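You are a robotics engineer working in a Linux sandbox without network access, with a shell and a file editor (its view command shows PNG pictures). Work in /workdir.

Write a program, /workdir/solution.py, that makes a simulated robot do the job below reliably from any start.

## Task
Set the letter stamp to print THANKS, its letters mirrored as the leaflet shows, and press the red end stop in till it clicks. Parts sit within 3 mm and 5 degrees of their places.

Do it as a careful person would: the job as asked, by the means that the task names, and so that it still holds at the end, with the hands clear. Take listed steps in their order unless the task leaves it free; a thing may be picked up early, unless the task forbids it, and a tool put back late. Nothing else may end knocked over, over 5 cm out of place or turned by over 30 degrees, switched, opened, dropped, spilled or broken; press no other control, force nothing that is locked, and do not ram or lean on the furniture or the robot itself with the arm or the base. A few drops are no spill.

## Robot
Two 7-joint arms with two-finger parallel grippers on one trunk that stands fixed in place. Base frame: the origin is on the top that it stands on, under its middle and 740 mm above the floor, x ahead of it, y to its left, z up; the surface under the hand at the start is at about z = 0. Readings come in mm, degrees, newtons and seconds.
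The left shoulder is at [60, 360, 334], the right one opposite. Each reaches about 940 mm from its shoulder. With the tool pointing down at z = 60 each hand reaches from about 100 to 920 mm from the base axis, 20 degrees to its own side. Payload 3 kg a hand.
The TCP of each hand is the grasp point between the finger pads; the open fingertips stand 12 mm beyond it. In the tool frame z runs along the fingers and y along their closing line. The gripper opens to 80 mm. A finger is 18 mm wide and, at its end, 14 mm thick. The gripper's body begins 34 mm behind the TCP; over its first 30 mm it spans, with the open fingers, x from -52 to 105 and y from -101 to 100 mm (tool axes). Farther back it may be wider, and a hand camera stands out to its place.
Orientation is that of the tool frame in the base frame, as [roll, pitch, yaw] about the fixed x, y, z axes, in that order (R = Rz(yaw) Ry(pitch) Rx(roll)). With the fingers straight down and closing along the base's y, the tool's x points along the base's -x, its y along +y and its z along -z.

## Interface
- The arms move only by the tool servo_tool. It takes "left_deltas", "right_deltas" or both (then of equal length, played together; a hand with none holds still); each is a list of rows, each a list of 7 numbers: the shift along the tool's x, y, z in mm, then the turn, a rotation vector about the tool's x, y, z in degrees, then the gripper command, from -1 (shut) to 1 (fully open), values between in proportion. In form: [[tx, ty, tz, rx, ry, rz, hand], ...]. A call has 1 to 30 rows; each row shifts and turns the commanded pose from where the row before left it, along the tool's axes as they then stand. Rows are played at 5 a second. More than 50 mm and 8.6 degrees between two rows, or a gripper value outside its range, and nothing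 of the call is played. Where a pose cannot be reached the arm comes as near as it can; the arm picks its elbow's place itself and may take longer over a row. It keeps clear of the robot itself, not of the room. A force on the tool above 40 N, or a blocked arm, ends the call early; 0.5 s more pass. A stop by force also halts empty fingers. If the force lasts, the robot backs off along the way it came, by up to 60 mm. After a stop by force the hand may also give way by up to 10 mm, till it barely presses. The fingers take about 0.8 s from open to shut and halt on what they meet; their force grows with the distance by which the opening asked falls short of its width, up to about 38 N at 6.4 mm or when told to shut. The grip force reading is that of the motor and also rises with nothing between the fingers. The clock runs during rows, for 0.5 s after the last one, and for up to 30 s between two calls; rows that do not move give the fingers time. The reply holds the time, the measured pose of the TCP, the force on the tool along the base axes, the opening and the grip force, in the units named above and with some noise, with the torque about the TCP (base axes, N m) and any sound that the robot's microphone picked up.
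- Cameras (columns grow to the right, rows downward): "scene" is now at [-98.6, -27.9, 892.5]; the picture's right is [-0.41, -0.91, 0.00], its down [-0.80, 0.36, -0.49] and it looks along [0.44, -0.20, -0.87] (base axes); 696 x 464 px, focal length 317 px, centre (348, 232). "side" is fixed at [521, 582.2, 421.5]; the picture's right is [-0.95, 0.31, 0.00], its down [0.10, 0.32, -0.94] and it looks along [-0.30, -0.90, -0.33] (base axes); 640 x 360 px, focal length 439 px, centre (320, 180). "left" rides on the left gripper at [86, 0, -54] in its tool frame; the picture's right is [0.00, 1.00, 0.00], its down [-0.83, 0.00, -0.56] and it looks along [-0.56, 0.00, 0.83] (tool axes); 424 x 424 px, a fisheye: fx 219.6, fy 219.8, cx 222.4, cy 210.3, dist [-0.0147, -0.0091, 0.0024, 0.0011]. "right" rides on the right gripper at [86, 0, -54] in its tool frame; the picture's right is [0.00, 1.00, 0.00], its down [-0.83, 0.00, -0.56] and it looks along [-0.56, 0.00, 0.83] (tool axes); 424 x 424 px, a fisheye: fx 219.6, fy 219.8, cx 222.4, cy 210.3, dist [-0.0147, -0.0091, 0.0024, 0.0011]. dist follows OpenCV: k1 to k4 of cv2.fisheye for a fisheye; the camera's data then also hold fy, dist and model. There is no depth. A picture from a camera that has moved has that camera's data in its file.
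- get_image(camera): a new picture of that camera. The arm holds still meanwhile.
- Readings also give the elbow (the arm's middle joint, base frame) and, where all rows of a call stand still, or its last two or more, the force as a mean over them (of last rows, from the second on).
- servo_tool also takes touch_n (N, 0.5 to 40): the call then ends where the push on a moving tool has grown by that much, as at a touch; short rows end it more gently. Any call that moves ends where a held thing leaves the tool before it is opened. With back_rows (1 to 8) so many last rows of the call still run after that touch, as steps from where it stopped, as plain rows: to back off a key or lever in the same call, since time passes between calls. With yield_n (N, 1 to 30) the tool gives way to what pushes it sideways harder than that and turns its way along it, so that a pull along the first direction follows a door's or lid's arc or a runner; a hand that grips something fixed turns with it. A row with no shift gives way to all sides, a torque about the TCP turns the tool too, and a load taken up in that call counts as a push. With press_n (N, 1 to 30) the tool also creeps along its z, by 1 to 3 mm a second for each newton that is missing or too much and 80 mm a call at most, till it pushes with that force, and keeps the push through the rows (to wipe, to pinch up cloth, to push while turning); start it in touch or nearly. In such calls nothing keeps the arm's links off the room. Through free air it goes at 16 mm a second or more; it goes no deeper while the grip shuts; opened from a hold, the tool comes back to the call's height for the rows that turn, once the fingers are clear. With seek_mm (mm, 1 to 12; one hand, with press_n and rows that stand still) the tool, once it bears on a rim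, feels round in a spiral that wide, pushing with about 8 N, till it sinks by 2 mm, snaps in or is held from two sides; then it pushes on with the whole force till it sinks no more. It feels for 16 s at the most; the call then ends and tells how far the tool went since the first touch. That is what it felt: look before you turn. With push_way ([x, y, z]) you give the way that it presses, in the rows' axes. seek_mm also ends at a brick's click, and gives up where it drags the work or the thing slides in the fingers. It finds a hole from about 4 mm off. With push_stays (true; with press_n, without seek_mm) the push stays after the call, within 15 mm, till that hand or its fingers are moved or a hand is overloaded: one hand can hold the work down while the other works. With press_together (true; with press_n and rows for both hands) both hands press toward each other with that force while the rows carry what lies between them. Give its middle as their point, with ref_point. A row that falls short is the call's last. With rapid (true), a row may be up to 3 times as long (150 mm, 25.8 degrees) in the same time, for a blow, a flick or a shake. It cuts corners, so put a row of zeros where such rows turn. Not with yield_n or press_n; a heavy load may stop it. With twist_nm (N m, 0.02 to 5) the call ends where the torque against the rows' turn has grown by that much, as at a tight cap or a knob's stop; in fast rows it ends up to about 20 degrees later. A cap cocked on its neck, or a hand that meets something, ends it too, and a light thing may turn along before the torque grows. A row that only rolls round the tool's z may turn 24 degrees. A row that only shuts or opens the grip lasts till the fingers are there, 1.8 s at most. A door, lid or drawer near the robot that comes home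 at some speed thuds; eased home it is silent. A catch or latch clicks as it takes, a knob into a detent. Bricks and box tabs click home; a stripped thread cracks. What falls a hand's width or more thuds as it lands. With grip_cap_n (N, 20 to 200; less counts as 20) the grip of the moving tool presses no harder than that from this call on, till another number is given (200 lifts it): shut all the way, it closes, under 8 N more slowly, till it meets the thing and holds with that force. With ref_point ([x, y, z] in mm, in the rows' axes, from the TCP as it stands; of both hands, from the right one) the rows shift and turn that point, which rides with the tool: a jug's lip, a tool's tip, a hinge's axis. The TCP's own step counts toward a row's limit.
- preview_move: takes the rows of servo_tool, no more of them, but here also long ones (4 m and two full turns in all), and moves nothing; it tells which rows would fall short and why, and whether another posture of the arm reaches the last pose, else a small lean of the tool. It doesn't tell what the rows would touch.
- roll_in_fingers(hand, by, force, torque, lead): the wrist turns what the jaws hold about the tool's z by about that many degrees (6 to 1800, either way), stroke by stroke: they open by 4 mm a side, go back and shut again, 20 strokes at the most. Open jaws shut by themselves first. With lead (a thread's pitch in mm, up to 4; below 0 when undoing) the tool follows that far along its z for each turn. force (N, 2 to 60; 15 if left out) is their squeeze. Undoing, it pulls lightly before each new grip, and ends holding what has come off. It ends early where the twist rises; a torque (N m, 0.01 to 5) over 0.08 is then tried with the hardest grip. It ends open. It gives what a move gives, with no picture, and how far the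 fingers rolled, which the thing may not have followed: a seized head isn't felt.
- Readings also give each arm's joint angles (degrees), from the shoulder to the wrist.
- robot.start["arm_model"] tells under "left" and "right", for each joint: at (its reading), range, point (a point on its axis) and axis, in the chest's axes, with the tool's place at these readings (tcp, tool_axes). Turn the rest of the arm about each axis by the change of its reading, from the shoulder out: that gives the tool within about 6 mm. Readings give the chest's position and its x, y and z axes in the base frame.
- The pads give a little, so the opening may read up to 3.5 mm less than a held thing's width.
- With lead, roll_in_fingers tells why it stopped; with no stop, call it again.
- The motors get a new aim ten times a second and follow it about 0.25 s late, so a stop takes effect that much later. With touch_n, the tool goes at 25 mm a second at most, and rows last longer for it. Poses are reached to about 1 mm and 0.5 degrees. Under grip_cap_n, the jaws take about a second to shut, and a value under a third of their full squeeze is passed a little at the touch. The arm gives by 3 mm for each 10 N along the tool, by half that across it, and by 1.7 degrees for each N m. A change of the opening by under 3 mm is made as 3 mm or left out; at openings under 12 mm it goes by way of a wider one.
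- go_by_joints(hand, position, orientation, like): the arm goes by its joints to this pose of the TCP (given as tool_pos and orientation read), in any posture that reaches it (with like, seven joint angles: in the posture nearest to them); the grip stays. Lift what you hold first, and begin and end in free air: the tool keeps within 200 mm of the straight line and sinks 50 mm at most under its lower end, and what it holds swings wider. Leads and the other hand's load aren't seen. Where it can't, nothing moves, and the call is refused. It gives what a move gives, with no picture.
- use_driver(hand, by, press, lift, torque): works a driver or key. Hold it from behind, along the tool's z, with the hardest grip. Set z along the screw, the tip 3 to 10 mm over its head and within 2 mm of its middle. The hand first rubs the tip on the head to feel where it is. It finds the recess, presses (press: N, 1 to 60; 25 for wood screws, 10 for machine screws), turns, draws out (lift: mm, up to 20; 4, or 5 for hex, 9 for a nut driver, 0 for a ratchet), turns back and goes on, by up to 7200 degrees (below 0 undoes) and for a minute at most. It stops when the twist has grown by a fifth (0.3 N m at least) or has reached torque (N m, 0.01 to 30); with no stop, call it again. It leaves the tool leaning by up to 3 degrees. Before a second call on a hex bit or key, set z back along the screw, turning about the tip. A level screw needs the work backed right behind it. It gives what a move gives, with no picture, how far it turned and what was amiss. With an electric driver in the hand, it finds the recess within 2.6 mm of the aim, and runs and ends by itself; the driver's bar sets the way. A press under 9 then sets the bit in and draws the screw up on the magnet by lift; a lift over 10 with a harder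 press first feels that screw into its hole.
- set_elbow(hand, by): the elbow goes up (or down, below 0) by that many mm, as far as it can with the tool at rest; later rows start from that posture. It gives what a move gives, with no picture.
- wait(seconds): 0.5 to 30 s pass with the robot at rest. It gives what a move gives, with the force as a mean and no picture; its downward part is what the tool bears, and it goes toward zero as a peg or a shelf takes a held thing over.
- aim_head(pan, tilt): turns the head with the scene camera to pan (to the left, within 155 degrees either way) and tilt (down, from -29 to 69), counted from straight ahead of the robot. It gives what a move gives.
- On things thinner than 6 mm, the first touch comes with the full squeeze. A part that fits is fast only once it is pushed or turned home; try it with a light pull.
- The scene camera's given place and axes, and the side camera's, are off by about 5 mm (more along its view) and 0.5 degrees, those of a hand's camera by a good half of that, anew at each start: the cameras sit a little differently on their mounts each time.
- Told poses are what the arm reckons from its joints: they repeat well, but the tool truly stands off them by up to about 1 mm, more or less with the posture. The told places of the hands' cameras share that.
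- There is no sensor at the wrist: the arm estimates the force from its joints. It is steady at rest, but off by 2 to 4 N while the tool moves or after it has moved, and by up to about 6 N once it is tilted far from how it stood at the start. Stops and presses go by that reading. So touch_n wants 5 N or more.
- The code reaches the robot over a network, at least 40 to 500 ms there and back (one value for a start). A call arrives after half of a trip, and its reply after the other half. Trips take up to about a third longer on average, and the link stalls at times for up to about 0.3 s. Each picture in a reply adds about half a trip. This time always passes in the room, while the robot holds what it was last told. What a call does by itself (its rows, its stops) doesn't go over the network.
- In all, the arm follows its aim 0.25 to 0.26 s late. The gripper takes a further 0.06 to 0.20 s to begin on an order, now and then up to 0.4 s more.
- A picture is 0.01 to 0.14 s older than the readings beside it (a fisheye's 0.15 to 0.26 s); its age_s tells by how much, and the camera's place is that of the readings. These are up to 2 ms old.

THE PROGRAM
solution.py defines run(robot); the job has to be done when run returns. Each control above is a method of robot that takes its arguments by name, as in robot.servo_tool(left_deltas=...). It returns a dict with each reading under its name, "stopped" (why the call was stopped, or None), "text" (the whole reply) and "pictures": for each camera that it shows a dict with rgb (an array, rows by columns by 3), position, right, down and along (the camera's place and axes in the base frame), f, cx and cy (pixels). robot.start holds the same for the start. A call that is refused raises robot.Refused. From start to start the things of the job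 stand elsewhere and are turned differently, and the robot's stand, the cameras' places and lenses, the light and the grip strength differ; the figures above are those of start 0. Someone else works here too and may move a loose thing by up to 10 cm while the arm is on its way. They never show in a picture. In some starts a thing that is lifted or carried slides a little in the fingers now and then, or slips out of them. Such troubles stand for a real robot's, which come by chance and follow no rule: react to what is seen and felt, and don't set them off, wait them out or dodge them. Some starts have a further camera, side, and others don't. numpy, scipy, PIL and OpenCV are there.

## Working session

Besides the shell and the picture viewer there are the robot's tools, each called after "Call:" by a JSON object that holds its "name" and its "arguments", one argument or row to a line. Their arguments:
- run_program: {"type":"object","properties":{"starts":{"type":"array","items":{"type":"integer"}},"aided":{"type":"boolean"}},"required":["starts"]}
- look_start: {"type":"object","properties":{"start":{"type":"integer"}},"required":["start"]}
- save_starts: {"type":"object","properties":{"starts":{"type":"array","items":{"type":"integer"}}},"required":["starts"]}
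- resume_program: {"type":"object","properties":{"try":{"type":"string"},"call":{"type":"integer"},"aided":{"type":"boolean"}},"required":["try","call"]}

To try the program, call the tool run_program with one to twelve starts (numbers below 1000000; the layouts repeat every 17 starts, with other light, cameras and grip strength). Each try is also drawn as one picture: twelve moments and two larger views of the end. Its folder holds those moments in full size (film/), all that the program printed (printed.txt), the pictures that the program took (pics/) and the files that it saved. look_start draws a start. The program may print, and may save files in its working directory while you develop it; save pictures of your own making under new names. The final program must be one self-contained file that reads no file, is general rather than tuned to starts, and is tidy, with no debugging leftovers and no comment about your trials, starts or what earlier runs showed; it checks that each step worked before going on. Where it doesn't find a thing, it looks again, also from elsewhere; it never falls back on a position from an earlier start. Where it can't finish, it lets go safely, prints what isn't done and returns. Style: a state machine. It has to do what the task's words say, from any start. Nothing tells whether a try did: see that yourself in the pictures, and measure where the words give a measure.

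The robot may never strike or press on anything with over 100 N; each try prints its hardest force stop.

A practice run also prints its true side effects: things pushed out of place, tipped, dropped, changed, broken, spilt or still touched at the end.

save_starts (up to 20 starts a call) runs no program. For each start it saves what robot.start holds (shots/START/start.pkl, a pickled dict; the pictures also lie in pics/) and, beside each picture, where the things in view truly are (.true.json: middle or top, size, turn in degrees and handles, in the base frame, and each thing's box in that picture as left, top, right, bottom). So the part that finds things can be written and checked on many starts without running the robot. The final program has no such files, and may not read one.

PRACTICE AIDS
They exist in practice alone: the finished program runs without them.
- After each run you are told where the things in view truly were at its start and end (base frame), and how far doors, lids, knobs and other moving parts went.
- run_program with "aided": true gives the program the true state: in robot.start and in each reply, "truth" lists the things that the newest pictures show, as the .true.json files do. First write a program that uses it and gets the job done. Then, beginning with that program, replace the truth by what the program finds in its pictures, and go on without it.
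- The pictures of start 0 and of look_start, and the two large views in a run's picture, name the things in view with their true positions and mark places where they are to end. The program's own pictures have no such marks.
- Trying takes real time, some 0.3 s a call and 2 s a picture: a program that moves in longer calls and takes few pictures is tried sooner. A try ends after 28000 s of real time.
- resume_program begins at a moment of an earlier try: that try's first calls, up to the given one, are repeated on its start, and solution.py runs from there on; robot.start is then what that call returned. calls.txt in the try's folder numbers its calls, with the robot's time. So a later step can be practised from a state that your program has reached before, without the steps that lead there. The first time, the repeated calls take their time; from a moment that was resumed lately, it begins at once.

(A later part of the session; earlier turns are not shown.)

```bash
cd /workdir && cat src/10_geometry.py src/20_kit.py src/30_robot.py
```

```text
"""Set the letter stamp to THANKS and press its end stop home.

Lengths are in mm, angles in degrees, and a pose is a 4 x 4 matrix in the base frame.
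"""
import itertools
from collections import namedtuple
from enum import Enum, auto

import cv2
import numpy as np
from scipy.spatial.transform import Rotation


class Setback(Exception):
    """A step did not work out; the job may go on by looking and trying again."""


# ---------------------------------------------------------------- geometry

def shift(x=0.0, y=0.0, z=0.0):
    pose = np.eye(4)
    pose[:3, 3] = x, y, z
    return pose


def spin(vector):
    """The turn by a rotation vector."""
    pose = np.eye(4)
    pose[:3, :3] = cv2.Rodrigues(np.radians(np.asarray(vector, float)))[0]
    return pose


def turn(axis, angle):
    return spin(np.eye(3)["xyz".index(axis)] * angle)


def level(x, y, yaw, z=0.0):
    return shift(x, y, z) @ turn("z", yaw)


def downward(heading, tilt):
    """Fingers down, the camera's side toward `heading` and raised by `tilt`."""
    return turn("z", heading) @ turn("x", 180) @ turn("y", tilt)


def inverse(pose):
    back = np.eye(4)
    back[:3, :3] = pose[:3, :3].T
    back[:3, 3] = -pose[:3, :3].T @ pose[:3, 3]
    return back


def carry(pose, points):
    return np.asarray(points, float) @ pose[:3, :3].T + pose[:3, 3]


def rotation_vector(pose):
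    return Rotation.from_matrix(pose[:3, :3]).as_rotvec(degrees=True)


def heading_of(pose):
    return np.degrees(np.arctan2(pose[1, 0], pose[0, 0]))


def tilt_of(tool):
    return np.degrees(np.arctan2(tool[2, 0], -tool[2, 2]))


def apart(a, b):
    """The distance and the angle between two poses."""
    step = inverse(a) @ b
    return np.linalg.norm(step[:3, 3]), np.linalg.norm(rotation_vector(step))


def between(a, b, share):
    turned = a @ spin(share * rotation_vector(inverse(a) @ b))
    turned[:3, 3] = a[:3, 3] + share * (b[:3, 3] - a[:3, 3])
    return turned


def unit(vectors):
    return vectors / (np.linalg.norm(vectors, axis=-1, keepdims=True) + 1e-12)


def lattice(*axes):
    return np.stack(np.meshgrid(*axes, indexing="ij"), -1).reshape(-1, len(axes)).astype(float)


def span(low, high, step):
    return np.linspace(low, high, int(np.ceil(abs(high - low) / step)) + 1)


class Box:
    """A box given by its extents in `frame`, swollen by `pad` all round."""

    def __init__(self, x, y, z, frame=np.eye(4), pad=0.0):
        low, high = np.array([x, y, z], float).T
        self.pose = frame @ shift(*(low + high) / 2)
        self.back = inverse(self.pose)
        self.half = (high - low) / 2
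        self.pad = pad

    def moved(self, pose, pad=None):
        extents = np.outer(self.half, [-1, 1])
        return Box(*extents, pose @ self.pose, self.pad if pad is None else pad)

    def corners(self):
        return carry(self.pose, lattice(*np.outer(self.half, [-1, 1])))

    def skin(self, step):
        points = lattice(*(span(-h, h, step) for h in self.half))
        return carry(self.pose, points[np.isclose(np.abs(points), self.half).any(1)])

    def distance(self, points):
        beyond = np.abs(carry(self.back, points)) - self.half
        outside = np.linalg.norm(np.maximum(beyond, 0), axis=-1)
        return outside + np.minimum(beyond.max(-1), 0) - self.pad

    def hides(self, eye, points):
        """Which points the box hides from `eye`."""
        start = carry(self.back, eye)
        way = carry(self.back, points) - start + 1e-9
        reach = (self.half + self.pad) * np.sign(way)
        enter, leave = ((-reach - start) / way).max(-1), ((reach - start) / way).min(-1)
        return (enter < leave) & (enter < 1) & (leave > 0)


# ---------------------------------------------------------------- the kit

# The stamp's frame lies on the table under the holder's middle, x toward the end where the word
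# begins and y toward the leaflet. A part's frame lies in the middle of its body, with the axes
# that the stamp's frame has once the part is set.
WORD = "THANKS"
STOP = "end stop"
WIDTHS = {"T": 20, "H": 24, "A": 26, "N": 25, "K": 22, "S": 19, "E": 18, "R": 28, STOP: 16}
HALF_DEPTH, HALF_HEIGHT = 13.0, 12.0
TYPE_FOOT, TYPE_FACE = 15.0, 17.0
RIM, SLOT_FLOOR, ROW_END, PEG_HOLE = 75.0, 64.0, 76.0, -68.0
HOLDER = Box((-84.3, 84.3), (-20.3, 20.3), (10, RIM))
CRADLE = [Box((-93, 93), (-29, 29), (0, 58)), Box((-107, 107), (-29, 29), (0, 4))]
PEG_PLATE = Box((-201, -149), (68, 102), (0, 14))
WORK_AREA = Box((-350, 370), (-370, 400), (-10, 200))
ROOM = [Box((378, 900), (-3000, 3000), (-500, 3000), pad=8),  # side wall
        Box((-3000, 3000), (412, 900), (-500, 3000), pad=8),  # front wall
        Box((318, 400), (-3000, -45), (175, 208), pad=10),  # window sill
        Box((-1200, -365), (-300, 412), (0, 40), pad=5),  # the neighbouring kit
        Box((-720, -520), (140, 350), (0, 140), pad=10)]
SHEET = turn("x", 60)  # in the leaflet's frame, which lies in the middle of its lower edge
LEAFLET = [Box((-210, 210), (0, 305), (-40, 0), SHEET), Box((-210, 210), (60, 195), (0, 100))]

# The raised letters as they look from above: outlines anticlockwise, counters clockwise.
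GLYPHS = {letter: [np.array(ring.split(), float).reshape(-1, 2) for ring in rings.split("/")]
          for letter, rings in {
    "T": "-7.6 10 -7.6 6.7 -1.8 6.7 -1.8 -10 1.8 -10 1.8 6.7 7.6 6.7 7.6 10",
    "H": """-9.3 10 -9.3 -10 -4.9 -10 -4.9 -1.5 4.9 -1.5 4.9 -10 9.3 -10 9.3 10 4.9 10 4.9 2
            -4.9 2 -4.9 10""",
    "A": """-2.5 10 -10.6 -10 -6 -10 -4.1 -4.9 4.1 -4.9 6 -10 10.6 -10 2.5 10 /
            0 6 2.8 -1.6 -2.8 -1.6""",
    "N": "-10 10 -10 -10 -4.6 -10 5.8 5.2 5.8 -10 10 -10 10 10 4.6 10 -5.8 -5.2 -5.8 10",
    "K": """-7.8 10 -0.9 1.6 -8.4 -10 -4.2 -10 1.9 -0.9 4.5 -2.6 4.5 -10 8.2 -10 8.2 10 4.5 10
            4.5 1.2 -3.6 10""",
    "S": """-2.5 9.7 -5.2 8.1 -6.3 5.2 -3.4 4.6 -2.4 6.3 0 7 2.2 6.5 3.1 4.7 1.8 2.7 -3.6 1
            -5.8 -0.8 -6.8 -3.4 -6.6 -5.9 -5.2 -8.2 -3.1 -9.5 0 -10 3.1 -9.5 5.8 -7.7 6.9 -4.7
            3.8 -4.1 2.5 -6.3 0 -7 -2.6 -6.3 -3.5 -4.4 -1.9 -2.1 3.5 -0.4 5.2 1 6.2 3.4 6.1 6.2
            5.2 7.9 3.2 9.3 0.4 10""",
    "E": """-5.8 10 -5.8 6.8 3 6.8 3 1.8 -5.2 1.8 -5.2 -1.4 3 -1.4 3 -6.8 -6.2 -6.8 -6.2 -10
            6.2 -10 6.2 10""",
    "R": """-3.8 10 -7 9.2 -9.4 7.6 -10.6 5 -10.2 2.2 -8.6 0.1 -5.2 -1.6 -11.4 -10 -6 -10 -0.4 -2.4
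            6.1 -2.4 6.1 -10 11 -10 11 10 / -5.2 4.5 -3.9 6.2 -1.8 6.8 6.1 6.8 6.1 0.8 -2.6 0.8
            -4.8 2.1""",
}.items()}


class Part:
    """A letter block or the end stop, and where it was last seen (None while unknown)."""

    def __init__(self, name):
        self.name, self.width = name, WIDTHS[name]
        self.title = name if name == STOP else f"letter {name}"
        self.pose = None
        self.seen_from = np.inf  # how far off the camera was
        half = self.width / 2
        self.body = Box((-half, half), (-HALF_DEPTH, HALF_DEPTH), (-HALF_HEIGHT, HALF_HEIGHT))
        if name == STOP:
            self.boxes = [self.body, Box((-3.7, 3.7), (-3.7, 3.7), (-22, -HALF_HEIGHT))]
            self.rests = [turn("y", 90), turn("x", 180), turn("x", 90)]
        else:
            self.boxes = [self.body, Box((1 - half, half - 1), (-12, 12), (HALF_HEIGHT, TYPE_FACE))]
            self.rests = [np.eye(4), turn("y", 90), turn("x", 90), turn("x", 180)]
        self.corners = np.concatenate([box.corners() for box in self.boxes])
        self.bounds = Box(*zip(self.corners.min(0), self.corners.max(0)))
        self.twins = [np.eye(4)] + [turn("z", 180)] * (name in ("H", "N", STOP))

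    def seen(self, pose, eye):
        self.pose, self.seen_from = pose, np.linalg.norm(pose[:3, 3] - eye)

    def resting(self, pose, floor=0.0):
        """The pose, raised or lowered till the part touches a level floor."""
        return shift(z=floor - carry(pose, self.corners)[:, 2].min()) @ pose

    def turns_needed(self, pose):
        """How many quarter turns part a resting pose from one that the part can be set from."""
        if self.name == STOP and pose[2, 2] < 0.7:
            return (0, 2, 1)[np.abs(pose[2, :3]).argmax()]
        return 1 - int(np.round(pose[2, 2]))

    def place(self):
        """Its pose in the finished stamp, in the stamp's frame."""
        before = WORD if self.name == STOP else WORD[:WORD.index(self.name)]
        x = ROW_END - sum(WIDTHS[letter] for letter in before) - self.width / 2
        return shift(x, 0, SLOT_FLOOR + HALF_HEIGHT)


# ---------------------------------------------------------------- the robot's shape

SIDES = ("left", "right")
SHOULDER = {"left": np.array([60.0, 360, 334]), "right": np.array([60.0, -360, 334])}
LINKS = ((0, 0, 0), (0, -90, 0), (0, 90, 316), (82.5, 90, 0), (-82.5, -90, 384), (0, 90, 0),
         (88, 90, 207))  # offset, twist and length of each link
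JOINT_SIGN = {"left": np.array([-1, 1, -1, -1, -1, -1, -1]),
              "right": np.array([1, 1, 1, -1, 1, -1, 1])}
JOINT_ZERO = np.array([0, 0, 0, 0, 0, 180, 180])
JOINT_LOW = np.array([-164, -99, -164, 6, -164, -33, -209])
JOINT_HIGH = np.array([164, 99, 164, 174, 164, 179, 119])
PARKED = np.array([0.0, -30, 0, 95, 0, 100, 0])

# Balls that enclose the arm: link, centre in the link's frame, radius.
BALLS = np.array([
    (0, 0, -30, -50, 60), (0, 0, -72, 0, 62),
    (1, 0, 0, 72, 62), (1, 0, -50, 32, 62), (1, 0, -105, 0, 62), (1, 0, -160, 0, 60),
    (2, 0, 0, -100, 60), (2, 25, 18, -58, 60), (2, 55, 35, -25, 60), (2, 82, 55, 0, 60),
    (3, 0, 0, 55, 60), (3, -30, 30, 35, 60), (3, -65, 60, 15, 60), (3, -82, 100, 0, 60),
    (4, 0, 0, -235, 60), (4, 0, 18, -190, 58), (4, 0, 55, -145, 45), (4, 0, 80, -105, 38),
    (4, 0, 88, -60, 42), (4, 0, 82, 0, 54), (4, 0, 42, 0, 54),
    (5, 0, 0, 8, 54), (5, 45, 8, 0, 52), (5, 88, 0, 0, 48), (5, 88, 55, 0, 48),
    (6, 0, 0, -172, 47), (6, 0, 0, -142, 47), (6, 0, 68, -138, 30), (6, 0, -68, -138, 30),
    (6, 0, 70, -72, 38), (6, 0, -70, -72, 38), (6, 0, 0, -72, 45), (6, 91, 0, -63, 20),
    (6, 0, 0, -10, 25)], float)
UPPER_ARM, FOREARM, HAND = slice(0, 10), slice(10, 29), slice(29, None)

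HAND_BODY = [Box((-22, 22), (-101, 101), (-55, -34)), Box((-31, 31), (-101, 101), (-117, -55)),
             Box((-52, -31), (-18, 18), (-83, -43)),
             Box((-13, 13), (-13, 13), (-13, 13), shift(91, 0, -64) @ turn("y", -34))]
HAND_SKIN = np.concatenate([box.skin(12) for box in HAND_BODY])
CAMERA_MOUNT = shift(86, 0, -54) @ turn("y", -34.3) @ turn("z", 90)
PAD_CORNERS = lattice((-9, 9), [0], (-4, 12))
PAD_MIDDLE = PAD_CORNERS.mean(0)


def fingers(gap):
    pieces = ((9, (0, 14), (-4, 12)), (10, (8, 20), (-14, -4)), (11, (14, 27), (-34, -14)))
    return [Box((-wide, wide), sorted(way * (gap / 2 + np.array(thick))), long)
            for way in (-1, 1) for wide, thick, long in pieces]


def hand_points(gap, load=()):
    """Points all over the hand, and over the boxes that it holds, in the tool frame."""
    return np.concatenate([HAND_SKIN] + [box.skin(7) for box in [*fingers(gap), *load]])


def link_pose(index, angle):
    offset, twist, length = LINKS[index]
    pose = np.tile(np.eye(4), np.shape(angle) + (1, 1))
    pose[..., 0, 0] = pose[..., 1, 1] = np.cos(angle)
    pose[..., 1, 0] = np.sin(angle)
    pose[..., 0, 1] = -np.sin(angle)
    pose[..., 2, 3] = length
    return shift(offset) @ turn("x", twist) @ pose


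def link_frames(side, joints):
    """The poses of the seven links; the last is that of the tool."""
    angles = np.radians(np.asarray(joints) * JOINT_SIGN[side] + JOINT_ZERO)
    frames = [shift(*SHOULDER[side])]
    for index in range(7):
        frames.append(frames[-1] @ link_pose(index, angles[..., index]))
    return np.stack(frames[1:], -3)


def arm_balls(side, joints):
    """Centre and radius of each ball; the left arm is the mirror image of the right."""
    link = BALLS[:, 0].astype(int)
    centres = BALLS[:, 1:4].copy()
    if side == "left":
        centres[np.arange(len(link)), 1 + link % 2] *= -1
    frames = link_frames(side, joints)[..., link, :3, :]
    centres = np.einsum("...bij,bj->...bi", frames[..., :3], centres) + frames[..., 3]
    return np.insert(centres, 3, BALLS[:, 4], axis=-1)


def postures(side, tool, spare=6.0):
    """Joint angles that put the tool at a pose, `spare` degrees inside the joints' ranges."""
    roll = np.radians(np.arange(JOINT_LOW[6], JOINT_HIGH[6], 2.0) * JOINT_SIGN[side][6] + 180)
    wrist = shift(*-SHOULDER[side]) @ tool @ np.linalg.inv(link_pose(6, roll))
    axes, reach = wrist[:, :3, :3], wrist[:, :3, 3]
    upper, lower = np.hypot(316, 82.5), np.hypot(384, 82.5)
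    zero, found = np.zeros_like(roll), []

    def seen_from(frame, vector):
        return np.einsum("nji,nj->ni", frame[:, :3, :3], vector)

    with np.errstate(invalid="ignore"):
        elbow = (np.arccos((upper ** 2 + lower ** 2 - (reach ** 2).sum(1)) / (2 * upper * lower))
                 - np.pi - np.arctan2(82.5, 316) - np.arctan2(82.5, 384))
        straight = link_pose(2, zero) @ link_pose(3, elbow) @ link_pose(4, zero)
        wanted, given = seen_from(straight, straight[:, :3, 3]), seen_from(axes, reach)
        opening = np.arccos(wanted[:, 2] / np.hypot(given[:, 0], given[:, 1]))
        for way, flip in itertools.product((1, -1), repeat=2):
            bend = np.arctan2(given[:, 0], given[:, 1]) + way * opening
            forearm = axes @ link_pose(5, bend)[:, :3, :3].transpose(0, 2, 1)
            got = seen_from(forearm, reach)
            twist = np.arctan2(wanted[:, 1], wanted[:, 0]) - np.arctan2(got[:, 1], got[:, 0])
            below = (link_pose(3, elbow) @ link_pose(4, twist))[:, :3, :3]
            top = forearm @ below.transpose(0, 2, 1)
            found.append(np.stack([np.arctan2(flip * top[:, 1, 2], flip * top[:, 0, 2]),
                                   flip * np.arccos(np.clip(top[:, 2, 2], -1, 1)),
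                                   np.arctan2(flip * top[:, 2, 1], -flip * top[:, 2, 0]),
                                   elbow, twist, bend, roll], 1))
        middle = (JOINT_LOW + JOINT_HIGH) / 2
        joints = (np.degrees(np.concatenate(found)) - JOINT_ZERO) * JOINT_SIGN[side]
        joints = (joints - middle + 180) % 360 - 180 + middle
    inside = (joints > JOINT_LOW + spare) & (joints < JOINT_HIGH - spare)
    return joints[inside.all(1) & (joints[:, 3] > 42)]


def robot_stand():
    """The camera's mast and the arms' feet, with the room that the robot keeps round them."""
    boxes = [Box((0, 0), (0, 0), (-50, 30), pad=58), Box((-115, 85), (-30, 30), (80, 108), pad=6),
             Box((-20, 20), (-20, 20), (0, 850), shift(z=100) @ turn("y", -11.5), pad=10),
             Box((-160, -60), (-70, 70), (840, 940), pad=20)]
    for x, y, z in SHOULDER.values():
        boxes += [Box((x - 90, x), (y, y), (0, 70), pad=106), Box((x, x), (y, y), (0, z), pad=90),
                  Box((x - 150, x + 45), (y - 95, y + 95), (0, 15), pad=20)]
    return boxes


class Space:
    """Tells where one arm is free to be."""

    LINK_MARGIN = 8.0

    def __init__(self, side, boxes, other_joints):
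        self.side = side
        self.other_arm = arm_balls(SIDES[side == "left"], other_joints) + [0, 0, 0, 15]
        self.boxes = list(boxes)
        self.all_boxes = self.boxes + robot_stand()

    def hand_room(self, tools, points):
        """How far points of the hand stay from all that stands on the table, for each pose."""
        tools = np.asarray(tools).reshape(-1, 4, 4)
        middle = (points.min(0) + points.max(0)) / 2
        radius = np.linalg.norm(points - middle, axis=1).max()
        centres = tools[:, :3, :3] @ middle + tools[:, :3, 3]
        placed = points @ tools[:, :3, :3].transpose(0, 2, 1) + tools[:, None, :3, 3]
        room = np.full(len(tools), 30.0)
        for box in self.all_boxes:
            near = box.distance(centres) - radius < room
            if near.any():
                room[near] = np.minimum(room[near], box.distance(placed[near]).min(1))
        return room

    def arm_room(self, joints):
        """How far the links stay from everything and from each other, for each posture."""
        balls = arm_balls(self.side, joints)

        def gaps(a, b):
            length = np.linalg.norm(a[..., :, None, :3] - b[..., None, :, :3], axis=-1)
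            return (length - a[..., :, None, 3] - b[..., None, :, 3]).min((-1, -2))

        room = [gaps(balls, self.other_arm), gaps(balls[:, 19:], balls[:, :6]),
                gaps(balls[:, HAND], balls[:, :17]),
                (balls[:, FOREARM, 2] - balls[:, FOREARM, 3]).min(1)]
        for links, boxes in ((UPPER_ARM, self.boxes), (FOREARM, self.all_boxes)):
            own = balls[:, links]
            room += [(box.distance(own[..., :3]) - own[..., 3]).min(1) for box in boxes]
        return np.min(room, 0) - self.LINK_MARGIN

    def room(self, joints, points):
        tools = link_frames(self.side, joints)[:, 6]
        height = (tools[:, 2, :3] @ points.T).min(1) + tools[:, 2, 3]
        return np.min([self.arm_room(joints), self.hand_room(tools, points), height], 0)

    def posture(self, tools, near):
        """The best posture for the first tool pose from which the others can be reached too.

        Returns the posture and its cost, or None.
        """
        options = cost = None
        for tool in tools:
            joints = postures(self.side, tool)
            if len(joints):
                room = self.arm_room(joints)
                spare = np.minimum(joints - JOINT_LOW, JOINT_HIGH - joints)
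                strain = (np.maximum(25 - spare, 0) ** 2).sum(1) / 5 + 2 * np.maximum(25 - room, 0)
                joints, strain = joints[room > 0], strain[room > 0]
            if not len(joints):
                return None
            if options is None:
                options, last = joints, joints
                cost = strain + 0.5 * np.linalg.norm(joints - near, axis=1)
                cost += 0.4 * np.abs(joints[:, [0, 2, 4]]).sum(1)
            else:
                change = np.linalg.norm(last[:, None] - joints, axis=2)
                nearest = change.argmin(1)
                cost = cost + np.where(change.min(1) < 40, strain[nearest], np.inf)
                last = joints[nearest]
        best = cost.argmin()
        return (options[best], cost[best]) if np.isfinite(cost[best]) else None

    def route(self, start, goal, points, margin):
        """Postures from start to goal with free straight joint moves between them, or None."""
        ends = np.array([start, goal])
        at_ends = self.room(ends, points)

        def free(a, b):
            steps = np.linspace(a, b, int(np.abs(b - a) @ [8, 8, 6, 6, 3, 3, 1.5] / 14) + 2)
            away = np.linalg.norm(steps[:, None] - ends, axis=2)
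            needed = np.minimum(margin, (at_ends - 1.5 + 0.3 * away).min(1))
            return all((self.room(steps[k::4], points) >= needed[k::4]).all()
                       for k in range(min(4, len(steps))))

        if free(start, goal):
            return [goal]
        for lift in (2, 4, 7, 11, 16):
            middle = (start + goal) / 2 - [0, lift, 0, 0, 0, 0, 0]
            if free(start, middle) and free(middle, goal):
                return [middle, goal]
        path = self._search(start, goal, free)
        if path is None:
            return None
        short = [0]
        while short[-1] < len(path) - 1:
            here = short[-1]
            short.append(next(k for k in range(len(path) - 1, here, -1)
                              if k == here + 1 or free(path[here], path[k])))
        return [path[k] for k in short[1:]]

    @staticmethod
    def _search(start, goal, free):
        """Grow a tree of postures from each end, toward ever bolder detours, till they meet."""
        random = np.random.default_rng(0)
        trees = [[[start]], [[goal]]]
        for attempt in range(600):
            grown, other = trees[attempt % 2], trees[1 - attempt % 2]
            aim = start + random.random() * (goal - start) + [0, -12, 0, 0, 0, 0, 0]
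            aim = np.clip(aim + random.normal(0, attempt / 6, 7), JOINT_LOW + 6, JOINT_HIGH - 6)
            branch = min(grown, key=lambda chain: np.linalg.norm(chain[-1] - aim))
            if attempt % 4 > 1:
                aim = branch[-1] + unit(aim - branch[-1] + random.normal(0, 15, 7)) * 15
                aim = np.clip(aim, JOINT_LOW + 6, JOINT_HIGH - 6)
            if not free(branch[-1], aim):
                continue
            grown.append(branch + [aim])
            meeting = min(other, key=lambda chain: np.linalg.norm(chain[-1] - aim))
            if free(aim, meeting[-1]):
                path = grown[-1] + meeting[::-1]
                return path[::-1] if attempt % 2 else path
        return None
```

```bash
cd /workdir && cat src/40_view.py src/45_find.py
```

```text
# ---------------------------------------------------------------- pictures

# What grows across an edge, as weights on the logarithms of red, green and blue.
LIGHTER, LESS_RED, ANYTHING = (1.0, 0.0, 0.0), (-1.0, 1.5, -0.5), (0.0, 0.0, 0.0)


def outline(corners, normal, contrast, step, closed=True):
    """Samples of an edge that runs anticlockwise about `normal`, with the inside on its left.

    Each holds a point, the edge's direction, the way out and the contrast in going out.
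    """
    corners = np.asarray(corners, float)
    rows = []
    for a, b in list(zip(corners, np.roll(corners, -1, 0)))[:None if closed else -1]:
        count = max(1, int(np.linalg.norm(b - a) / step))
        along = unit(b - a)
        rows += [(a + (b - a) * (k + 0.5) / count, along, np.cross(along, normal), contrast)
                 for k in range(count)]
    return np.array(rows)


def silhouette(box, eye, contrast):
    """Samples of the edges that bound a box as seen from `eye`."""
    eye, rows = carry(box.back, eye), []
    for first, second in itertools.combinations(np.concatenate([np.eye(3), -np.eye(3)]), 2):
        along = np.cross(first, second)
        facing = [normal @ eye > np.abs(normal) @ box.half for normal in (first, second)]
        if along.any() and facing[0] != facing[1]:
            reach = np.abs(along) @ box.half - 1.5
            rows += [((first + second) * box.half + t * along, along, first + second, contrast)
                     for t in span(-reach, reach, 1.5)]
    return carry_edges(box.pose, np.array(rows).reshape(-1, 4, 3))


def carry_edges(pose, edges):
    moved = edges.copy()
    moved[:, :3] = edges[:, :3] @ pose[:3, :3].T
    moved[:, 0] += pose[:3, 3]
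    return moved


class View:
    """A picture from a hand's camera, with the camera's pose and the boxes of the hand in it."""

    def __init__(self, picture, camera, screens=()):
        self.camera, self.screens = camera, list(screens)
        self.eye = camera[:3, 3]
        self.focal = np.array([picture["f"], picture["fy"]])
        self.centre = np.array([picture["cx"], picture["cy"]])
        self.bend = picture["dist"]
        rgb = cv2.GaussianBlur(np.asarray(picture["rgb"], np.float32), (0, 0), 0.6)
        self.size = np.array(rgb.shape[1::-1])
        # The gripper's white body fills the foot of the picture and tells the colour cast.
        white = np.median(rgb[-52:-28, 160:-140], (0, 1)) + 1
        self.rgb = rgb * (white.mean() / white)
        red, green, blue = cv2.split(cv2.GaussianBlur(np.log(self.rgb + 10), (0, 0), 0.6))
        self.light = self.rgb[..., 0].copy()
        self.warm = np.clip((red - blue - 0.06) / 0.12, 0, 1)
        self.brown = np.clip((red - green - 0.12) / 0.1, 0, 1)
        self.crimson = np.clip((red - green - 1.5 * (green - blue) - 0.14) / 0.2, 0, 1)

    def pixels(self, points):
        local = (np.asarray(points, float) - self.eye) @ self.camera[:3, :3]
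        off_axis = np.linalg.norm(local[..., :2], axis=-1, keepdims=True) + 1e-9
        angle = np.arctan2(off_axis, local[..., 2:])
        angle = angle * np.polyval([*self.bend[::-1], 1], np.minimum(angle, 1.5) ** 2)
        return local[..., :2] * angle / off_axis * self.focal + self.centre

    def shows(self, points, boxes=()):
        """Which points lie in the picture, hidden neither by the hand nor by `boxes`."""
        pixels = self.pixels(points)
        seen = ((pixels > 4) & (pixels < self.size - 5)).all(-1)
        seen &= np.linalg.norm(pixels - self.centre, axis=-1) < 0.97 * self.focal[0]
        for box in [*self.screens, *boxes]:
            seen &= ~box.hides(self.eye, points)
        return seen

    def sample(self, pixels, image=None):
        image = self.rgb if image is None else image
        rows = np.asarray(pixels, np.float32).reshape(-1, pixels.shape[-2], 2)
        values = cv2.remap(image, rows, None, cv2.INTER_LINEAR, borderMode=cv2.BORDER_REPLICATE)
        return values.reshape(pixels.shape[:-1] + image.shape[2:])

    def find_edges(self, pose, edges, reach):
        """Search across each edge sample: where the edge lies, its normal and its strength."""
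        points = carry(pose, edges[:, 0])
        pixels = self.pixels(points)
        along, out = (self.pixels(points + 0.2 * edges[:, k] @ pose[:3, :3].T) - pixels
                      for k in (1, 2))
        along = unit(along)
        normal = unit(out - along * (out * along).sum(1, keepdims=True))
        steps = np.arange(-reach - 1, reach + 1.1, 0.5)
        line = pixels[:, None] + steps[:, None] * normal[:, None]
        colours = np.mean([self.sample(line + k * along[:, None]) for k in (-0.8, 0, 0.8)], 0)
        slope = np.linalg.norm(colours[:, 2:] - colours[:, :-2], axis=2)
        logs = np.einsum("nsc,nc->ns", np.log(colours + 8), edges[:, 3])
        fitting = np.clip((logs[:, 2:] - logs[:, :-2]) / 0.03, 0, 1)
        fitting[~edges[:, 3].any(1)] = 1
        merit = np.sqrt(slope) * fitting * np.exp(-0.5 * (steps[1:-1] / reach) ** 2)
        merit[:, 1:-1] *= (slope[:, 1:-1] >= slope[:, :-2]) & (slope[:, 1:-1] >= slope[:, 2:])
        peak = merit[:, 1:-1].argmax(1) + 1
        index = np.arange(len(peak))
        before, top, after = (slope[index, peak + k] for k in (-1, 0, 1))
        fine = 0.25 * (after - before) / np.maximum(2 * top - before - after, 1e-3)
        offset = steps[peak + 1] + np.clip(fine, -0.5, 0.5)
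        strength = np.clip(top / 15, 0, 1) * fitting[index, peak] * (merit[index, peak] > 0)
        return pixels + offset[:, None] * normal, normal, strength

    def fit(self, pose, edges, slack, reaches=(4, 2.5, 1.5)):
        """Move a pose, along and about its own axes, till its edges lie on the picture's.

        `slack` tells how far it may be off in each of the six. Returns the pose and the share
        of the edges that agree.
        """
        if len(edges) < 8:
            return pose, 0.0
        free = np.flatnonzero(slack)
        basis = np.diag(np.asarray(slack, float))[free]
        amounts = np.zeros(len(free))

        def moved(amounts):
            step = amounts @ basis
            return pose @ shift(*step[:3]) @ spin(step[3:])

        def misses(amounts):
            return ((self.pixels(carry(moved(amounts), edges[:, 0])) - found) * normal).sum(1)

        for reach in reaches:
            found, normal, strength = self.find_edges(moved(amounts), edges, reach)
            miss = misses(amounts)
            slopes = np.stack([(misses(amounts + 0.01 * axis) - miss) / 0.01
                               for axis in np.eye(len(free))], 1)
            change = np.zeros(len(free))
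            for tolerance in np.geomspace(reach, max(0.5, reach / 4), 6):
                weight = strength / (1 + ((miss + slopes @ change) / tolerance) ** 2)
                weighed = slopes.T * weight
                change = -np.linalg.solve(weighed @ slopes + np.eye(len(free)),
                                          weighed @ miss + amounts)
            amounts = amounts + change
        return moved(amounts), float(np.mean((np.abs(misses(amounts)) < 1) & (strength > 0.25)))


# ---------------------------------------------------------------- finding things

def find_mount(picture, gap):
    """Where the camera sits on the hand, from where it sees the dark pads on the white fingers."""
    edges = []
    for way in (1, -1):
        inner, outer = way * (gap / 2 + 2.5), way * (gap / 2 + 9.27)
        corners = [(9, inner, 9.27), (9, outer, 9.27), (9, outer, -4.66), (-10.1, outer, -4.66),
                   (-10.1, inner, -4.66)]
        edges += [outline(corners[:3][::-way], (1, 0, 0), LIGHTER, 1.0, closed=False),
                  outline(corners[2:][::-way], (0, 0, -1), LIGHTER, 1.0, closed=False)]
    edges = carry_edges(inverse(CAMERA_MOUNT), np.concatenate(edges))
    error, share = View(picture, np.eye(4)).fit(np.eye(4), edges, (3, 3, 5, 0.1, 0.1, 0.3),
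                                                (10, 7, 4, 2, 1.5))
    return CAMERA_MOUNT @ inverse(error), share


def find_pattern(views, tint, inside, outside, area, yaws, cell=4.0):
    """The level pose at which the points `inside` have a tint and those `outside` have not.

    Returns the pose, within the x and y ranges of `area`, and a score of up to 1.
    """
    margin = int(np.linalg.norm(outside[:, :2], axis=1).max() / cell) + 2
    xs, ys = (np.arange(low - margin * cell, high + margin * cell, cell) for low, high in area)
    layers = {}
    for z in {*inside[:, 2], *outside[:, 2]}:
        points = lattice(xs, ys, [z]).reshape(len(xs), len(ys), 3)
        seen = np.array([view.shows(points) for view in views])
        tints = np.array([view.sample(view.pixels(points), tint(view)) for view in views])
        layers[z] = ((tints - 0.5) * seen).sum(0) / np.maximum(seen.sum(0), 1)

    def mean_at(points, yaw):
        total = 0
        for (i, j, _), z in zip(np.round(carry(turn("z", yaw), points) / cell).astype(int),
                                points[:, 2]):
            total = total + layers[z][margin + i:i - margin, margin + j:j - margin]
        return total / len(points)

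    scores = np.array([mean_at(inside, yaw) - mean_at(outside, yaw) for yaw in yaws])
    k, i, j = np.unravel_index(cv2.GaussianBlur(scores, (3, 3), 0).argmax(), scores.shape)
    return level(xs[margin + i], ys[margin + j], yaws[k]), scores[k, i, j]


def fit_holder(view, stamp, slack, reaches, blockers=()):
    """Fit the stamp's frame to the outline of the holder's rim; also tells how well it agrees."""
    edges = outline(HOLDER.corners()[[1, 5, 7, 3]], (0, 0, 1), LESS_RED, 2.5)
    placed = carry_edges(stamp, edges)
    averted = ((view.eye - placed[:, 0]) * placed[:, 2]).sum(1) < 0
    seen = view.shows(placed[:, 0], blockers)
    return view.fit(stamp, edges[averted & seen], slack, reaches)


def find_holder(views, area):
    """The stamp's frame, roughly and but for a half turn, with a score."""
    inside = lattice(span(-80, 80, 10), (-16, 0, 16), [RIM])
    outside = np.concatenate([lattice(span(-80, 80, 16), (-30, 30), [RIM]),
                              lattice((-93, 93), span(-16, 16, 6), [RIM])])
    return find_pattern(views, lambda view: view.brown, inside, outside, area, np.arange(0, 180, 5))


def orient_holder(view, stamp):
    """Of the frame and its half turn, the one that has the dark peg hole where it belongs."""
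    def brightness(pose):
        spots = lattice(PEG_HOLE + span(-3, 3, 1), span(-3, 3, 1), [SLOT_FLOOR])
        return np.percentile(view.sample(view.pixels(carry(pose, spots)), view.light), 25)

    return min(stamp, stamp @ turn("z", 180), key=brightness)


def find_leaflet(views, stamp):
    """The leaflet's frame, from the two brown pictures along its lower edge, with a score."""
    inside = np.concatenate([lattice(span(16, 188, 14), (34, 50, 66), [0]),
                             lattice(span(-172, -24, 14), (50, 66), [0]),
                             lattice(span(-80, -24, 14), [34], [0])])
    outside = np.concatenate([lattice(span(10, 190, 15), (18, 82), [0]),
                              lattice(span(-180, -130, 12), [18], [0]),
                              lattice((-194, -187, -8, 2, 200, 206), (34, 50, 66), [0])])
    corners = carry(stamp, lattice((-260, 260), (70, 320), [0]))[:, :2]
    return find_pattern(views, lambda view: view.warm, carry(SHEET, inside), carry(SHEET, outside),
                        list(zip(corners.min(0), corners.max(0))),
                        heading_of(stamp) + np.arange(-35, 35.1, 1.25))


def find_spots(view, stamp, blockers, cell=3.0):
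    """Middles of the wooden or red patches on the table below the camera."""
    reach = 1.25 * view.eye[2]
    steps = np.arange(-reach, reach, cell)
    points = lattice(view.eye[0] + steps, view.eye[1] + steps, [HALF_HEIGHT])
    points = points.reshape(len(steps), len(steps), 3)
    tint = view.sample(view.pixels(points), view.warm)
    warm = tint > 0
    tint[warm] *= (view.shows(farther(view.eye, points[warm]), blockers)
                   & (WORK_AREA.moved(stamp).distance(points[warm]) < 0))
    tint = cv2.GaussianBlur(cv2.morphologyEx(tint, cv2.MORPH_CLOSE, np.ones((3, 3))), (0, 0), 2.6)
    spots = points[(tint == cv2.dilate(tint, np.ones((9, 9)))) & (tint > 0.3)]
    return spots[np.linalg.norm(spots[:, :2] - view.eye[:2], axis=1) < reach - 25]


def farther(eye, points):
    """Where the lines of sight through some points meet the table."""
    return eye + (points - eye) * (eye[2] / np.maximum(eye[2] - points[..., 2:], 1))


GLYPH_SCALE, GLYPH_MIDDLE = 8, 160
GLYPH_MAPS = {letter: cv2.fillPoly(np.zeros((2 * GLYPH_MIDDLE + 1,) * 2, np.uint8),
                                   [np.int32(np.round(ring * GLYPH_SCALE + GLYPH_MIDDLE))
                                    for ring in rings], 1) for letter, rings in GLYPHS.items()}


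def draw_face(part, eye, points):
    """How light a block's face is along lines of sight, and which of them meet the face."""
    rays = points - eye
    dark = np.zeros(len(points), bool)
    for z in (TYPE_FACE, (TYPE_FACE + TYPE_FOOT) / 2, TYPE_FOOT):
        hits = eye[:2] + rays[:, :2] * (z - eye[2]) / np.minimum(rays[:, 2:], -1e-3)
        cells = np.clip(hits * GLYPH_SCALE + GLYPH_MIDDLE + 0.5, 0, 2 * GLYPH_MIDDLE).astype(int)
        dark |= GLYPH_MAPS[part.name][cells[:, 1], cells[:, 0]] > 0
    return ~dark, dark | (np.abs(hits) < part.body.half[:2] - 1.2).all(1)


def draw_shape(part, eye, points):
    """Which lines of sight meet a part; all of them count."""
    beyond = eye + 2 * (points - eye)
    return np.any([box.hides(eye, beyond) for box in part.boxes], 0), np.ones(len(points), bool)


Match = namedtuple("Match", "score part pose")


def recognise(view, guesses, shifts, blockers=(), by_face=True):
    """Compare the picture with drawings of parts in poses near one another, each at many shifts.

    A block is told by its face or by its shape, the stop by its shape. Returns the best match
    for each guess, best first; the score is the correlation.
    """
    is_stop = guesses[0][0].name == STOP
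    by_face = by_face and not is_stop
    image, draw = ((view.light, draw_face) if by_face else
                   (view.crimson if is_stop else view.warm, draw_shape))
    middle = np.mean([carry(pose, (0, 0, TYPE_FOOT * by_face)) for _, pose in guesses], 0)
    way = unit(middle - view.eye)
    right = unit(np.cross(view.camera[:3, 1], way))
    steps = np.linspace(-1, 1, 41) * (18 if by_face else 27)
    grid = middle + lattice(steps, steps) @ [right, np.cross(way, right)]
    values = view.sample(view.pixels(grid + shifts[:, None]), image)
    values -= values.mean(1, keepdims=True)
    seen = view.shows(grid, blockers) if by_face else view.shows(farther(view.eye, grid), blockers)
    blur = 1.1 * np.linalg.norm(middle - view.eye) / view.focal[0] / (steps[1] - steps[0])
    drawings, masks, shares = [], [], []
    for part, pose in guesses:
        back = inverse(pose)
        drawing, mask = draw(part, carry(back, view.eye), carry(back, grid))
        needed = mask if by_face else drawing
        shares.append(seen[needed].sum() / max(60, needed.sum()))
        drawing = cv2.GaussianBlur(np.float32(drawing).reshape(41, 41), (0, 0), blur).ravel()
        mask = mask & seen
        drawings.append((drawing - drawing[mask].sum() / max(1, mask.sum())) * mask)
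        masks.append(mask)
    drawings, masks = np.float32(drawings).T, np.float32(masks).T
    spread = values ** 2 @ masks - (values @ masks) ** 2 / np.maximum(masks.sum(0), 1)
    scores = values @ drawings / np.sqrt(np.maximum(spread, 0) * (drawings ** 2).sum(0) + 1)
    scores *= np.clip(np.array(shares) / 0.75, 0, 1)
    matches = [Match(float(column.max()), part, shift(*shifts[column.argmax()]) @ pose)
               for (part, pose), column in zip(guesses, scores.T)]
    return sorted(matches, key=lambda match: -match.score)


def part_edges(part, eye):
    """The edges that a part shows to an eye, which is given in its own frame."""
    if part.name == STOP:
        edges = silhouette(part.body, eye, LESS_RED)
        beside = edges[:, 0] + edges[:, 2]
        return edges[~part.boxes[1].moved(np.eye(4), 1.0).hides(eye, 2 * beside - eye)]
    edges = silhouette(part.body, eye, ANYTHING)
    if eye[2] < 2 * TYPE_FACE:
        return edges
    rings = [outline(np.insert(ring, 2, TYPE_FACE, 1), (0, 0, 1), LIGHTER, 1.2)
             for ring in GLYPHS[part.name]]
    letter = np.concatenate(rings)
    letter[((eye - letter[:, 0]) * letter[:, 2]).sum(1) > 0, 0, 2] = TYPE_FOOT
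    clear = draw_face(part, eye, letter[:, 0] + 1.2 * letter[:, 2])[0]
    return np.concatenate([letter[clear], edges[edges[:, 0, 2] < HALF_HEIGHT - 1]])


def refine(view, match, axes, slack, blockers=(), by_face=True):
    """Fit a match to the picture's edges, moving it along and about `axes` by `slack`."""
    part, pose = match.part, match.pose
    pivot = axes.copy()
    pivot[:3, 3] = pose[:3, 3]
    edges = carry_edges(pose, part_edges(part, carry(inverse(pose), view.eye)))
    edges = edges[view.shows(edges[:, 0], blockers)]
    pixel = np.linalg.norm(pose[:3, 3] - view.eye) / view.focal[0]
    reach = np.clip(1.6 / pixel, 1.5, 3.5)
    fitted, _ = view.fit(pivot, carry_edges(inverse(pivot), edges), slack, (reach, 2, 1.5, 1.5))
    pose = fitted @ inverse(pivot) @ pose
    return recognise(view, [(part, pose)], np.zeros((1, 3)), blockers, by_face)[0]
```

```bash
cd /workdir && cat src/50_arm.py src/60_scene.py
```

```text
# ---------------------------------------------------------------- moving

OUT_OF_REACH = "its aim is out of reach"


class Arm:
    """One arm with its gripper and camera."""

    def __init__(self, robot, readings, side):
        self.robot, self.readings, self.side = robot, readings, side
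        self.aim = self.tool
        self.grip = 1.0
        self.mount = CAMERA_MOUNT
        self.heard = ""
        self.shunned = []  # tool poses that have proved of no use

    def _read(self, name):
        return np.array(self.readings[f"{self.side}_{name}"], float)

    @property
    def tool(self):
        pose = shift(*self._read("tool_pos"))
        pose[:3, :3] = Rotation.from_euler("xyz", self._read("orientation"), True).as_matrix()
        return pose

    @property
    def joints(self):
        return self._read("joint angles")

    @property
    def gap(self):
        return float(self._read("finger_gap"))

    @property
    def force(self):
        return self._read("ft_force")

    @property
    def holding(self):
        return self.grip == -1 and self.gap > 8

    def shuns(self, tool):
        return any(np.less(apart(tool, pose), (60, 8)).all() for pose in self.shunned)

    def _note(self, reply):
        self.readings.update(reply)
        self.heard += str(reply.get("heard", ""))
        return reply["stopped"]

    def _play(self, poses, rest=0, touch=None):
        """Lead the tool through poses, one to a row."""
        steps = [inverse(a) @ b for a, b in zip([self.aim, *poses], poses)] + [np.eye(4)] * rest
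        rows = [[*map(float, [*step[:3, 3], *rotation_vector(step)]), self.grip] for step in steps]
        options = {f"{self.side}_deltas": rows, **({"touch_n": touch} if touch else {})}
        try:
            reply = self.robot.servo_tool(**options)
        except self.robot.Refused as refusal:
            raise Setback(f"the {self.side} arm was refused a move: {refusal}")
        stopped = self._note(reply)
        start, self.aim = self.aim, self.tool if stopped else poses[-1]
        if stopped and "on the row's line" in stopped:
            way = poses[-1][:3, 3] - start[:3, 3]
            share = (self.tool[:3, 3] - start[:3, 3]) @ way / max(way @ way, 1e-6)
            self.aim = between(start, poses[-1], share)
        elif "out of reach" in reply["text"]:
            self.aim = self.tool
            if np.greater(apart(self.tool, poses[-1]), (2.5, 2)).any():
                self.shunned.append(poses[-1])
                stopped = stopped or OUT_OF_REACH
        return stopped

    def move(self, target, speed=100.0, touch=None, rest=0):
        """Go straight to a pose. Returns None, or why the arm stopped on the way."""
        length, angle = apart(self.aim, target)
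        count = int(np.clip(np.ceil(max(5 * length / speed, angle / 6)), 1, 30 - rest))
        return self._play([between(self.aim, target, (k + 1) / count) for k in range(count)],
                          rest, touch)

    def go(self, target, **options):
        """A move that is to meet nothing."""
        stopped = self.move(target, **options)
        if stopped:
            raise Setback(f"the {self.side} arm was stopped: {stopped}")

    def take_bearings(self):
        """In free air, reckon from the measured pose if it has strayed from the commanded one."""
        distance, angle = apart(self.aim, self.tool)
        if distance > 1.0 or angle > 1.0:
            self.aim = self.tool

    def open_to(self, gap):
        grip = float(np.clip(gap / 40 - 1, -1, 1))
        if grip != self.grip:
            self.grip = grip
            self._play([self.aim])

    def swing(self, joints):
        """Go to a posture by the joints, in pieces short enough to keep to the straight way.

        Tells whether the arm got there.
        """
        start = self.joints
        count = int(np.ceil((np.abs(joints - start) / [45, 35, 60, 45, 90, 60, 150]).max()))
        postures = np.linspace(start, joints, count + 1)
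        for before, after in zip(postures, postures[1:]):
            tool = link_frames(self.side, after)[6]
            angles = Rotation.from_matrix(tool[:3, :3]).as_euler("xyz", True)
            try:
                stopped = self._note(self.robot.go_by_joints(
                    hand=self.side, position=tool[:3, 3].tolist(), orientation=angles.tolist(),
                    like=after.tolist()))
                self.aim = self.tool if stopped else tool
            except self.robot.Refused:
                stopped = self._play(link_frames(self.side, np.linspace(before, after, 30))[:, 6])
            if stopped not in (None, OUT_OF_REACH):
                raise Setback(f"the {self.side} arm was stopped: {stopped}")
            if np.greater(apart(self.tool, tool), (6, 5)).any():
                self.aim = self.tool
                return False
        return True

    def picture(self):
        return self.robot.get_image(camera=self.side)["pictures"][self.side]

    def look(self):
        self.move(self.aim)
        screens = [box.moved(self.tool, 0.7) for box in HAND_BODY[:2] + fingers(self.gap + 2)]
        return View(self.picture(), self.tool @ self.mount, screens)


class Hands:
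    """Both arms, of which one works at a time, and the ways that they take."""

    def __init__(self, robot, scene):
        readings = dict(robot.start)
        self.scene = scene
        self.arms = {side: Arm(robot, readings, side) for side in SIDES}
        self.working = self.arms["left"]

    def other(self, arm):
        return self.arms[SIDES[arm.side == "left"]]

    def travel(self, arm, posture, load=()):
        """Take a free way to a posture, with the boxes `load` given in the tool's frame."""
        space = Space(arm.side, self.scene.obstacles(), self.other(arm).joints)
        for margin in (15, 28, 8):
            route = space.route(arm.joints, posture, hand_points(arm.gap, load), margin)
            if route is not None and all(arm.swing(waypoint) for waypoint in route):
                return
        arm.shunned.append(link_frames(arm.side, posture)[6])
        raise Setback(f"the {arm.side} arm has no free way")

    def work_with(self, side):
        """Make one arm the working one, and have the other wait out of its way."""
        idle = self.other(self.arms[side])
        if apart(idle.tool, link_frames(idle.side, PARKED)[6])[0] > 20:
            self.working = idle
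            self.travel(idle, PARKED)
        self.working = self.arms[side]

    def go_to_any(self, tools, below=0.0):
        """Bring a hand to the easiest of some poses; `below` it the way has to be free too."""
        room_known = self.scene.bench is not None
        for arm in [self.working, self.other(self.working)] if room_known else [self.arms["left"]]:
            idle = PARKED if room_known else self.other(arm).joints
            space, options = Space(arm.side, self.scene.obstacles(), idle), []
            points = hand_points(arm.gap)
            for rank, tool in enumerate(tools):
                room = min(space.hand_room(tool, points)[0], carry(tool, points)[:, 2].min())
                if room > 12 and not arm.shuns(tool):
                    found = space.posture([tool, shift(z=-below) @ tool], arm.joints)
                    options += [(found[1] + 12 * rank, found[0], tool)] if found else []
            if options:
                _, posture, tool = min(options, key=lambda option: option[0])
                if room_known:
                    self.work_with(arm.side)
                self.working = arm
                self.travel(arm, posture)
                return tool
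        return None

    def look_from(self, eye, headings=(180, 150, 210, 120, 240, 90, 270, 0), tilts=(15, 30)):
        """A view from a point, or None if no camera gets there."""
        tools = [shift(*eye) @ downward(heading, tilt) @ shift(*-CAMERA_MOUNT[:3, 3])
                 for tilt in tilts for heading in headings]
        return None if self.go_to_any(tools) is None else self.working.look()


# ---------------------------------------------------------------- what is where

ON_LEVEL = (2, 2, 0, 0, 0, 6)  # slack of a part that rests on something level
SURE, LIKELY = 0.85, 0.72  # correlations from which a match is believed, alone and with a reason


def level_shifts(reach, step):
    return lattice(span(-reach, reach, step), span(-reach, reach, step), [0])


def is_red(view, point):
    return view.sample(view.pixels(point + level_shifts(4, 4)), view.crimson).mean() > 0.5


class Scene:
    """What is known of the table and of the things on it."""

    def __init__(self):
        self.bench = None  # the stamp's frame, turned so that y leads away from the robot
        self.stamp = None
        self.leaflet = None
        self.parts = {name: Part(name) for name in WIDTHS}
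        self.row = []  # the parts that are set, in their order
        self.strays = []  # points at which something lies that has not been made out

    def fixtures(self, pad=2.0):
        return ([box.moved(self.bench, pad) for box in (HOLDER, *CRADLE, PEG_PLATE)]
                + [box.moved(self.leaflet, 4 * pad) for box in LEAFLET])

    def obstacles(self, without=()):
        boxes = [] if self.bench is None else [box.moved(self.bench) for box in ROOM]
        if self.leaflet is None:
            return boxes + [Box((400, 1500), (-1500, 1500), (0, 275)),
                            Box((150, 1500), (-1500, 1500), (0, 140))]
        boxes += [part.bounds.moved(part.pose, 2.0) for part in self.parts.values()
                  if part.pose is not None and part not in without]
        boxes += [Box((-16, 16), (-16, 16), (0, 26), shift(x, y), 6) for x, y, _ in self.strays]
        return boxes + self.fixtures()

    def blockers(self, without=None):
        """What may stand between a camera and a part that is off the table."""
        return [part.bounds.moved(part.pose) for part in self.row if part is not without]

    def in_slot(self, pose):
        x, y, z = carry(inverse(self.stamp), pose[:3, 3])
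        return abs(x) < ROW_END and abs(y) < 4 and RIM - 4 < z < RIM + 14

    def off_place(self, part):
        """A part's pose in the frame of its place."""
        return inverse(self.stamp @ part.place()) @ part.pose

    def slack(self):
        """How far the last part of the row stands short of its place."""
        return max(0.0, -self.off_place(self.row[-1])[0, 3]) if self.row else 0.0

    def on_table(self):
        return [part for part in self.parts.values()
                if part.pose is not None and part.pose[2, 3] < 25]

    def follow_stamp(self, view, blockers=()):
        """Fit the stamp, which has some play in its cradle, anew; tells if it was made out."""
        for slack, reaches in ((1, (4, 2.5, 1.5)), (4, (9, 6, 4, 2.5, 1.5))):
            stamp, share = fit_holder(view, self.stamp, (slack, slack, 0.4, 0, 0, 0.3 * slack),
                                      reaches, [*self.blockers(), *blockers])
            if share > 0.65:
                stamp = level(*stamp[:2, 3], heading_of(stamp))
                for part in self.parts.values():
                    if part.pose is not None and self.in_slot(part.pose):
                        part.pose = stamp @ inverse(self.stamp) @ part.pose
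                self.stamp = stamp
                return True
        return False

    def notice(self, view):
        """Take in what a picture shows on the table."""
        fixtures = self.fixtures()
        spots = find_spots(view, self.bench, fixtures)

        def in_plain_view(point):
            around = point + lattice((-14, 14), (-14, 14), [0])
            return (np.linalg.norm(point[:2] - view.eye[:2]) < view.eye[2]
                    and view.shows(farther(view.eye, around), fixtures).all())

        def near(point, points):
            return any(np.linalg.norm(point[:2] - other[:2]) < 24 for other in points)

        for part in self.on_table():
            if in_plain_view(part.pose[:3, 3]) and not near(part.pose[:3, 3], spots):
                part.pose = None
        for spot in spots:
            there = [part for part in self.on_table() if near(spot, [part.pose[:3, 3]])]
            if any(1.2 * part.seen_from < np.linalg.norm(spot - view.eye) for part in there):
                continue
            match = self.identify(view, spot)
            if match is None:
                for part in there:
                    self.find_again(view, part)
            elif match.part not in self.row:
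                for part in self.on_table():
                    if apart(part.pose, match.pose)[0] < 14:
                        part.pose = None
                match.part.seen(match.pose, view.eye)
        self.strays = [stray for stray in self.strays
                       if not in_plain_view(stray) and not near(stray, spots)] + list(spots)
        known = [part.pose[:3, 3] for part in self.on_table()]
        self.strays = [stray for stray in self.strays if not near(stray, known)]

    def identify(self, view, spot):
        """The upright block at a spot, or the stop in any rest; None if neither is made out.

        The stop's rests look alike from the side, so it is judged from above alone.
        """
        if not is_red(view, spot):
            guesses = [(part, level(*spot[:2], yaw, HALF_HEIGHT))
                       for part in self.parts.values() if part.name != STOP
                       for yaw in range(0, 360 // len(part.twins), 10)]
        elif unit(view.eye - spot)[2] > 0.85:
            stop = self.parts[STOP]
            guesses = [(stop, stop.resting(level(*spot[:2], yaw) @ rest))
                       for rest in stop.rests for yaw in range(0, 360, 10)]
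        else:
            return None
        fixtures = self.fixtures()
        matches = recognise(view, guesses, level_shifts(9, 1.5), fixtures)
        best = max((refine(view, match, np.eye(4), ON_LEVEL, fixtures) for match in matches[:4]
                    if match.score >= matches[0].score - 0.1), key=lambda match: match.score)
        rival = max((match.score for match in matches if match.part is not best.part), default=1)
        return best if best.score > min(SURE, max(LIKELY, rival + 0.12)) else None

    def find_again(self, view, part):
        """Look for a part about where and how it is thought to rest."""
        if part.name == STOP and self.in_slot(part.pose):
            if is_red(view, carry(part.pose, (0, 0, HALF_HEIGHT))):
                part.seen(part.pose, view.eye)
            return
        blockers = self.blockers(part) + (self.fixtures() if part.pose[2, 3] < 25 else [])
        by_face = part.name != STOP and unit(carry(inverse(part.pose), view.eye))[2] > 0.45
        here = shift(*part.pose[:3, 3])
        guesses = [(part, here @ turn("z", yaw) @ inverse(here) @ part.pose)
                   for yaw in range(-15, 16, 5)]
        match = recognise(view, guesses, level_shifts(6, 1.0), blockers, by_face)[0]
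        match = refine(view, match, np.eye(4), ON_LEVEL, blockers, by_face)
        if match.score > (LIKELY if by_face else SURE):
            part.seen(match.pose, view.eye)

    def find_in_slot(self, view, part):
        """Look for a part at its place in the slot, or a little short of it."""
        place, blockers = self.stamp @ part.place(), self.blockers(part)
        if part.name == STOP:
            return place if is_red(view, carry(place, (0, 0, HALF_HEIGHT + 2))) else None
        shifts = lattice(span(-12, 3, 1), [0], [0]) @ place[:3, :3].T
        guesses = [(part, place @ turn("z", yaw)) for yaw in range(0, 360 // len(part.twins), 180)]
        best = max((refine(view, match, place, (2, 0.5, 1, 1, 1, 1), blockers)
                    for match in recognise(view, guesses, shifts, blockers)),
                   key=lambda match: match.score + 0.01 * (apart(match.pose, place)[1] < 90))
        return best.pose if best.score > LIKELY else None


def find_hold(view, part, tool, hold):
    """The tool's pose in the frame of the part that it holds, allowing for a slide; or None."""
    pose = tool @ inverse(hold)
    here = shift(*pose[:3, 3])
    guesses = [(part, here @ spin(tool[:3, 1] * angle) @ inverse(here) @ pose)
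               for angle in range(-24, 25, 6)]
    shifts = lattice(span(-10, 10, 1), [0], span(-10, 10, 1)) @ tool[:3, :3].T

    def merit(match):
        return match.score - np.dot(apart(match.pose, pose), (0.002, 0.004))

    matches = [recognise(view, [(part, pose)], shifts[np.linalg.norm(shifts, axis=1) < 2.5])[0],
               *sorted(recognise(view, guesses, shifts), key=merit)[-2:]]
    best = max((refine(view, match, tool, (2, 0.3, 2, 0.5, 3, 0.5)) for match in matches),
               key=merit)
    return inverse(best.pose) @ tool if best.score > 0.6 else None
```

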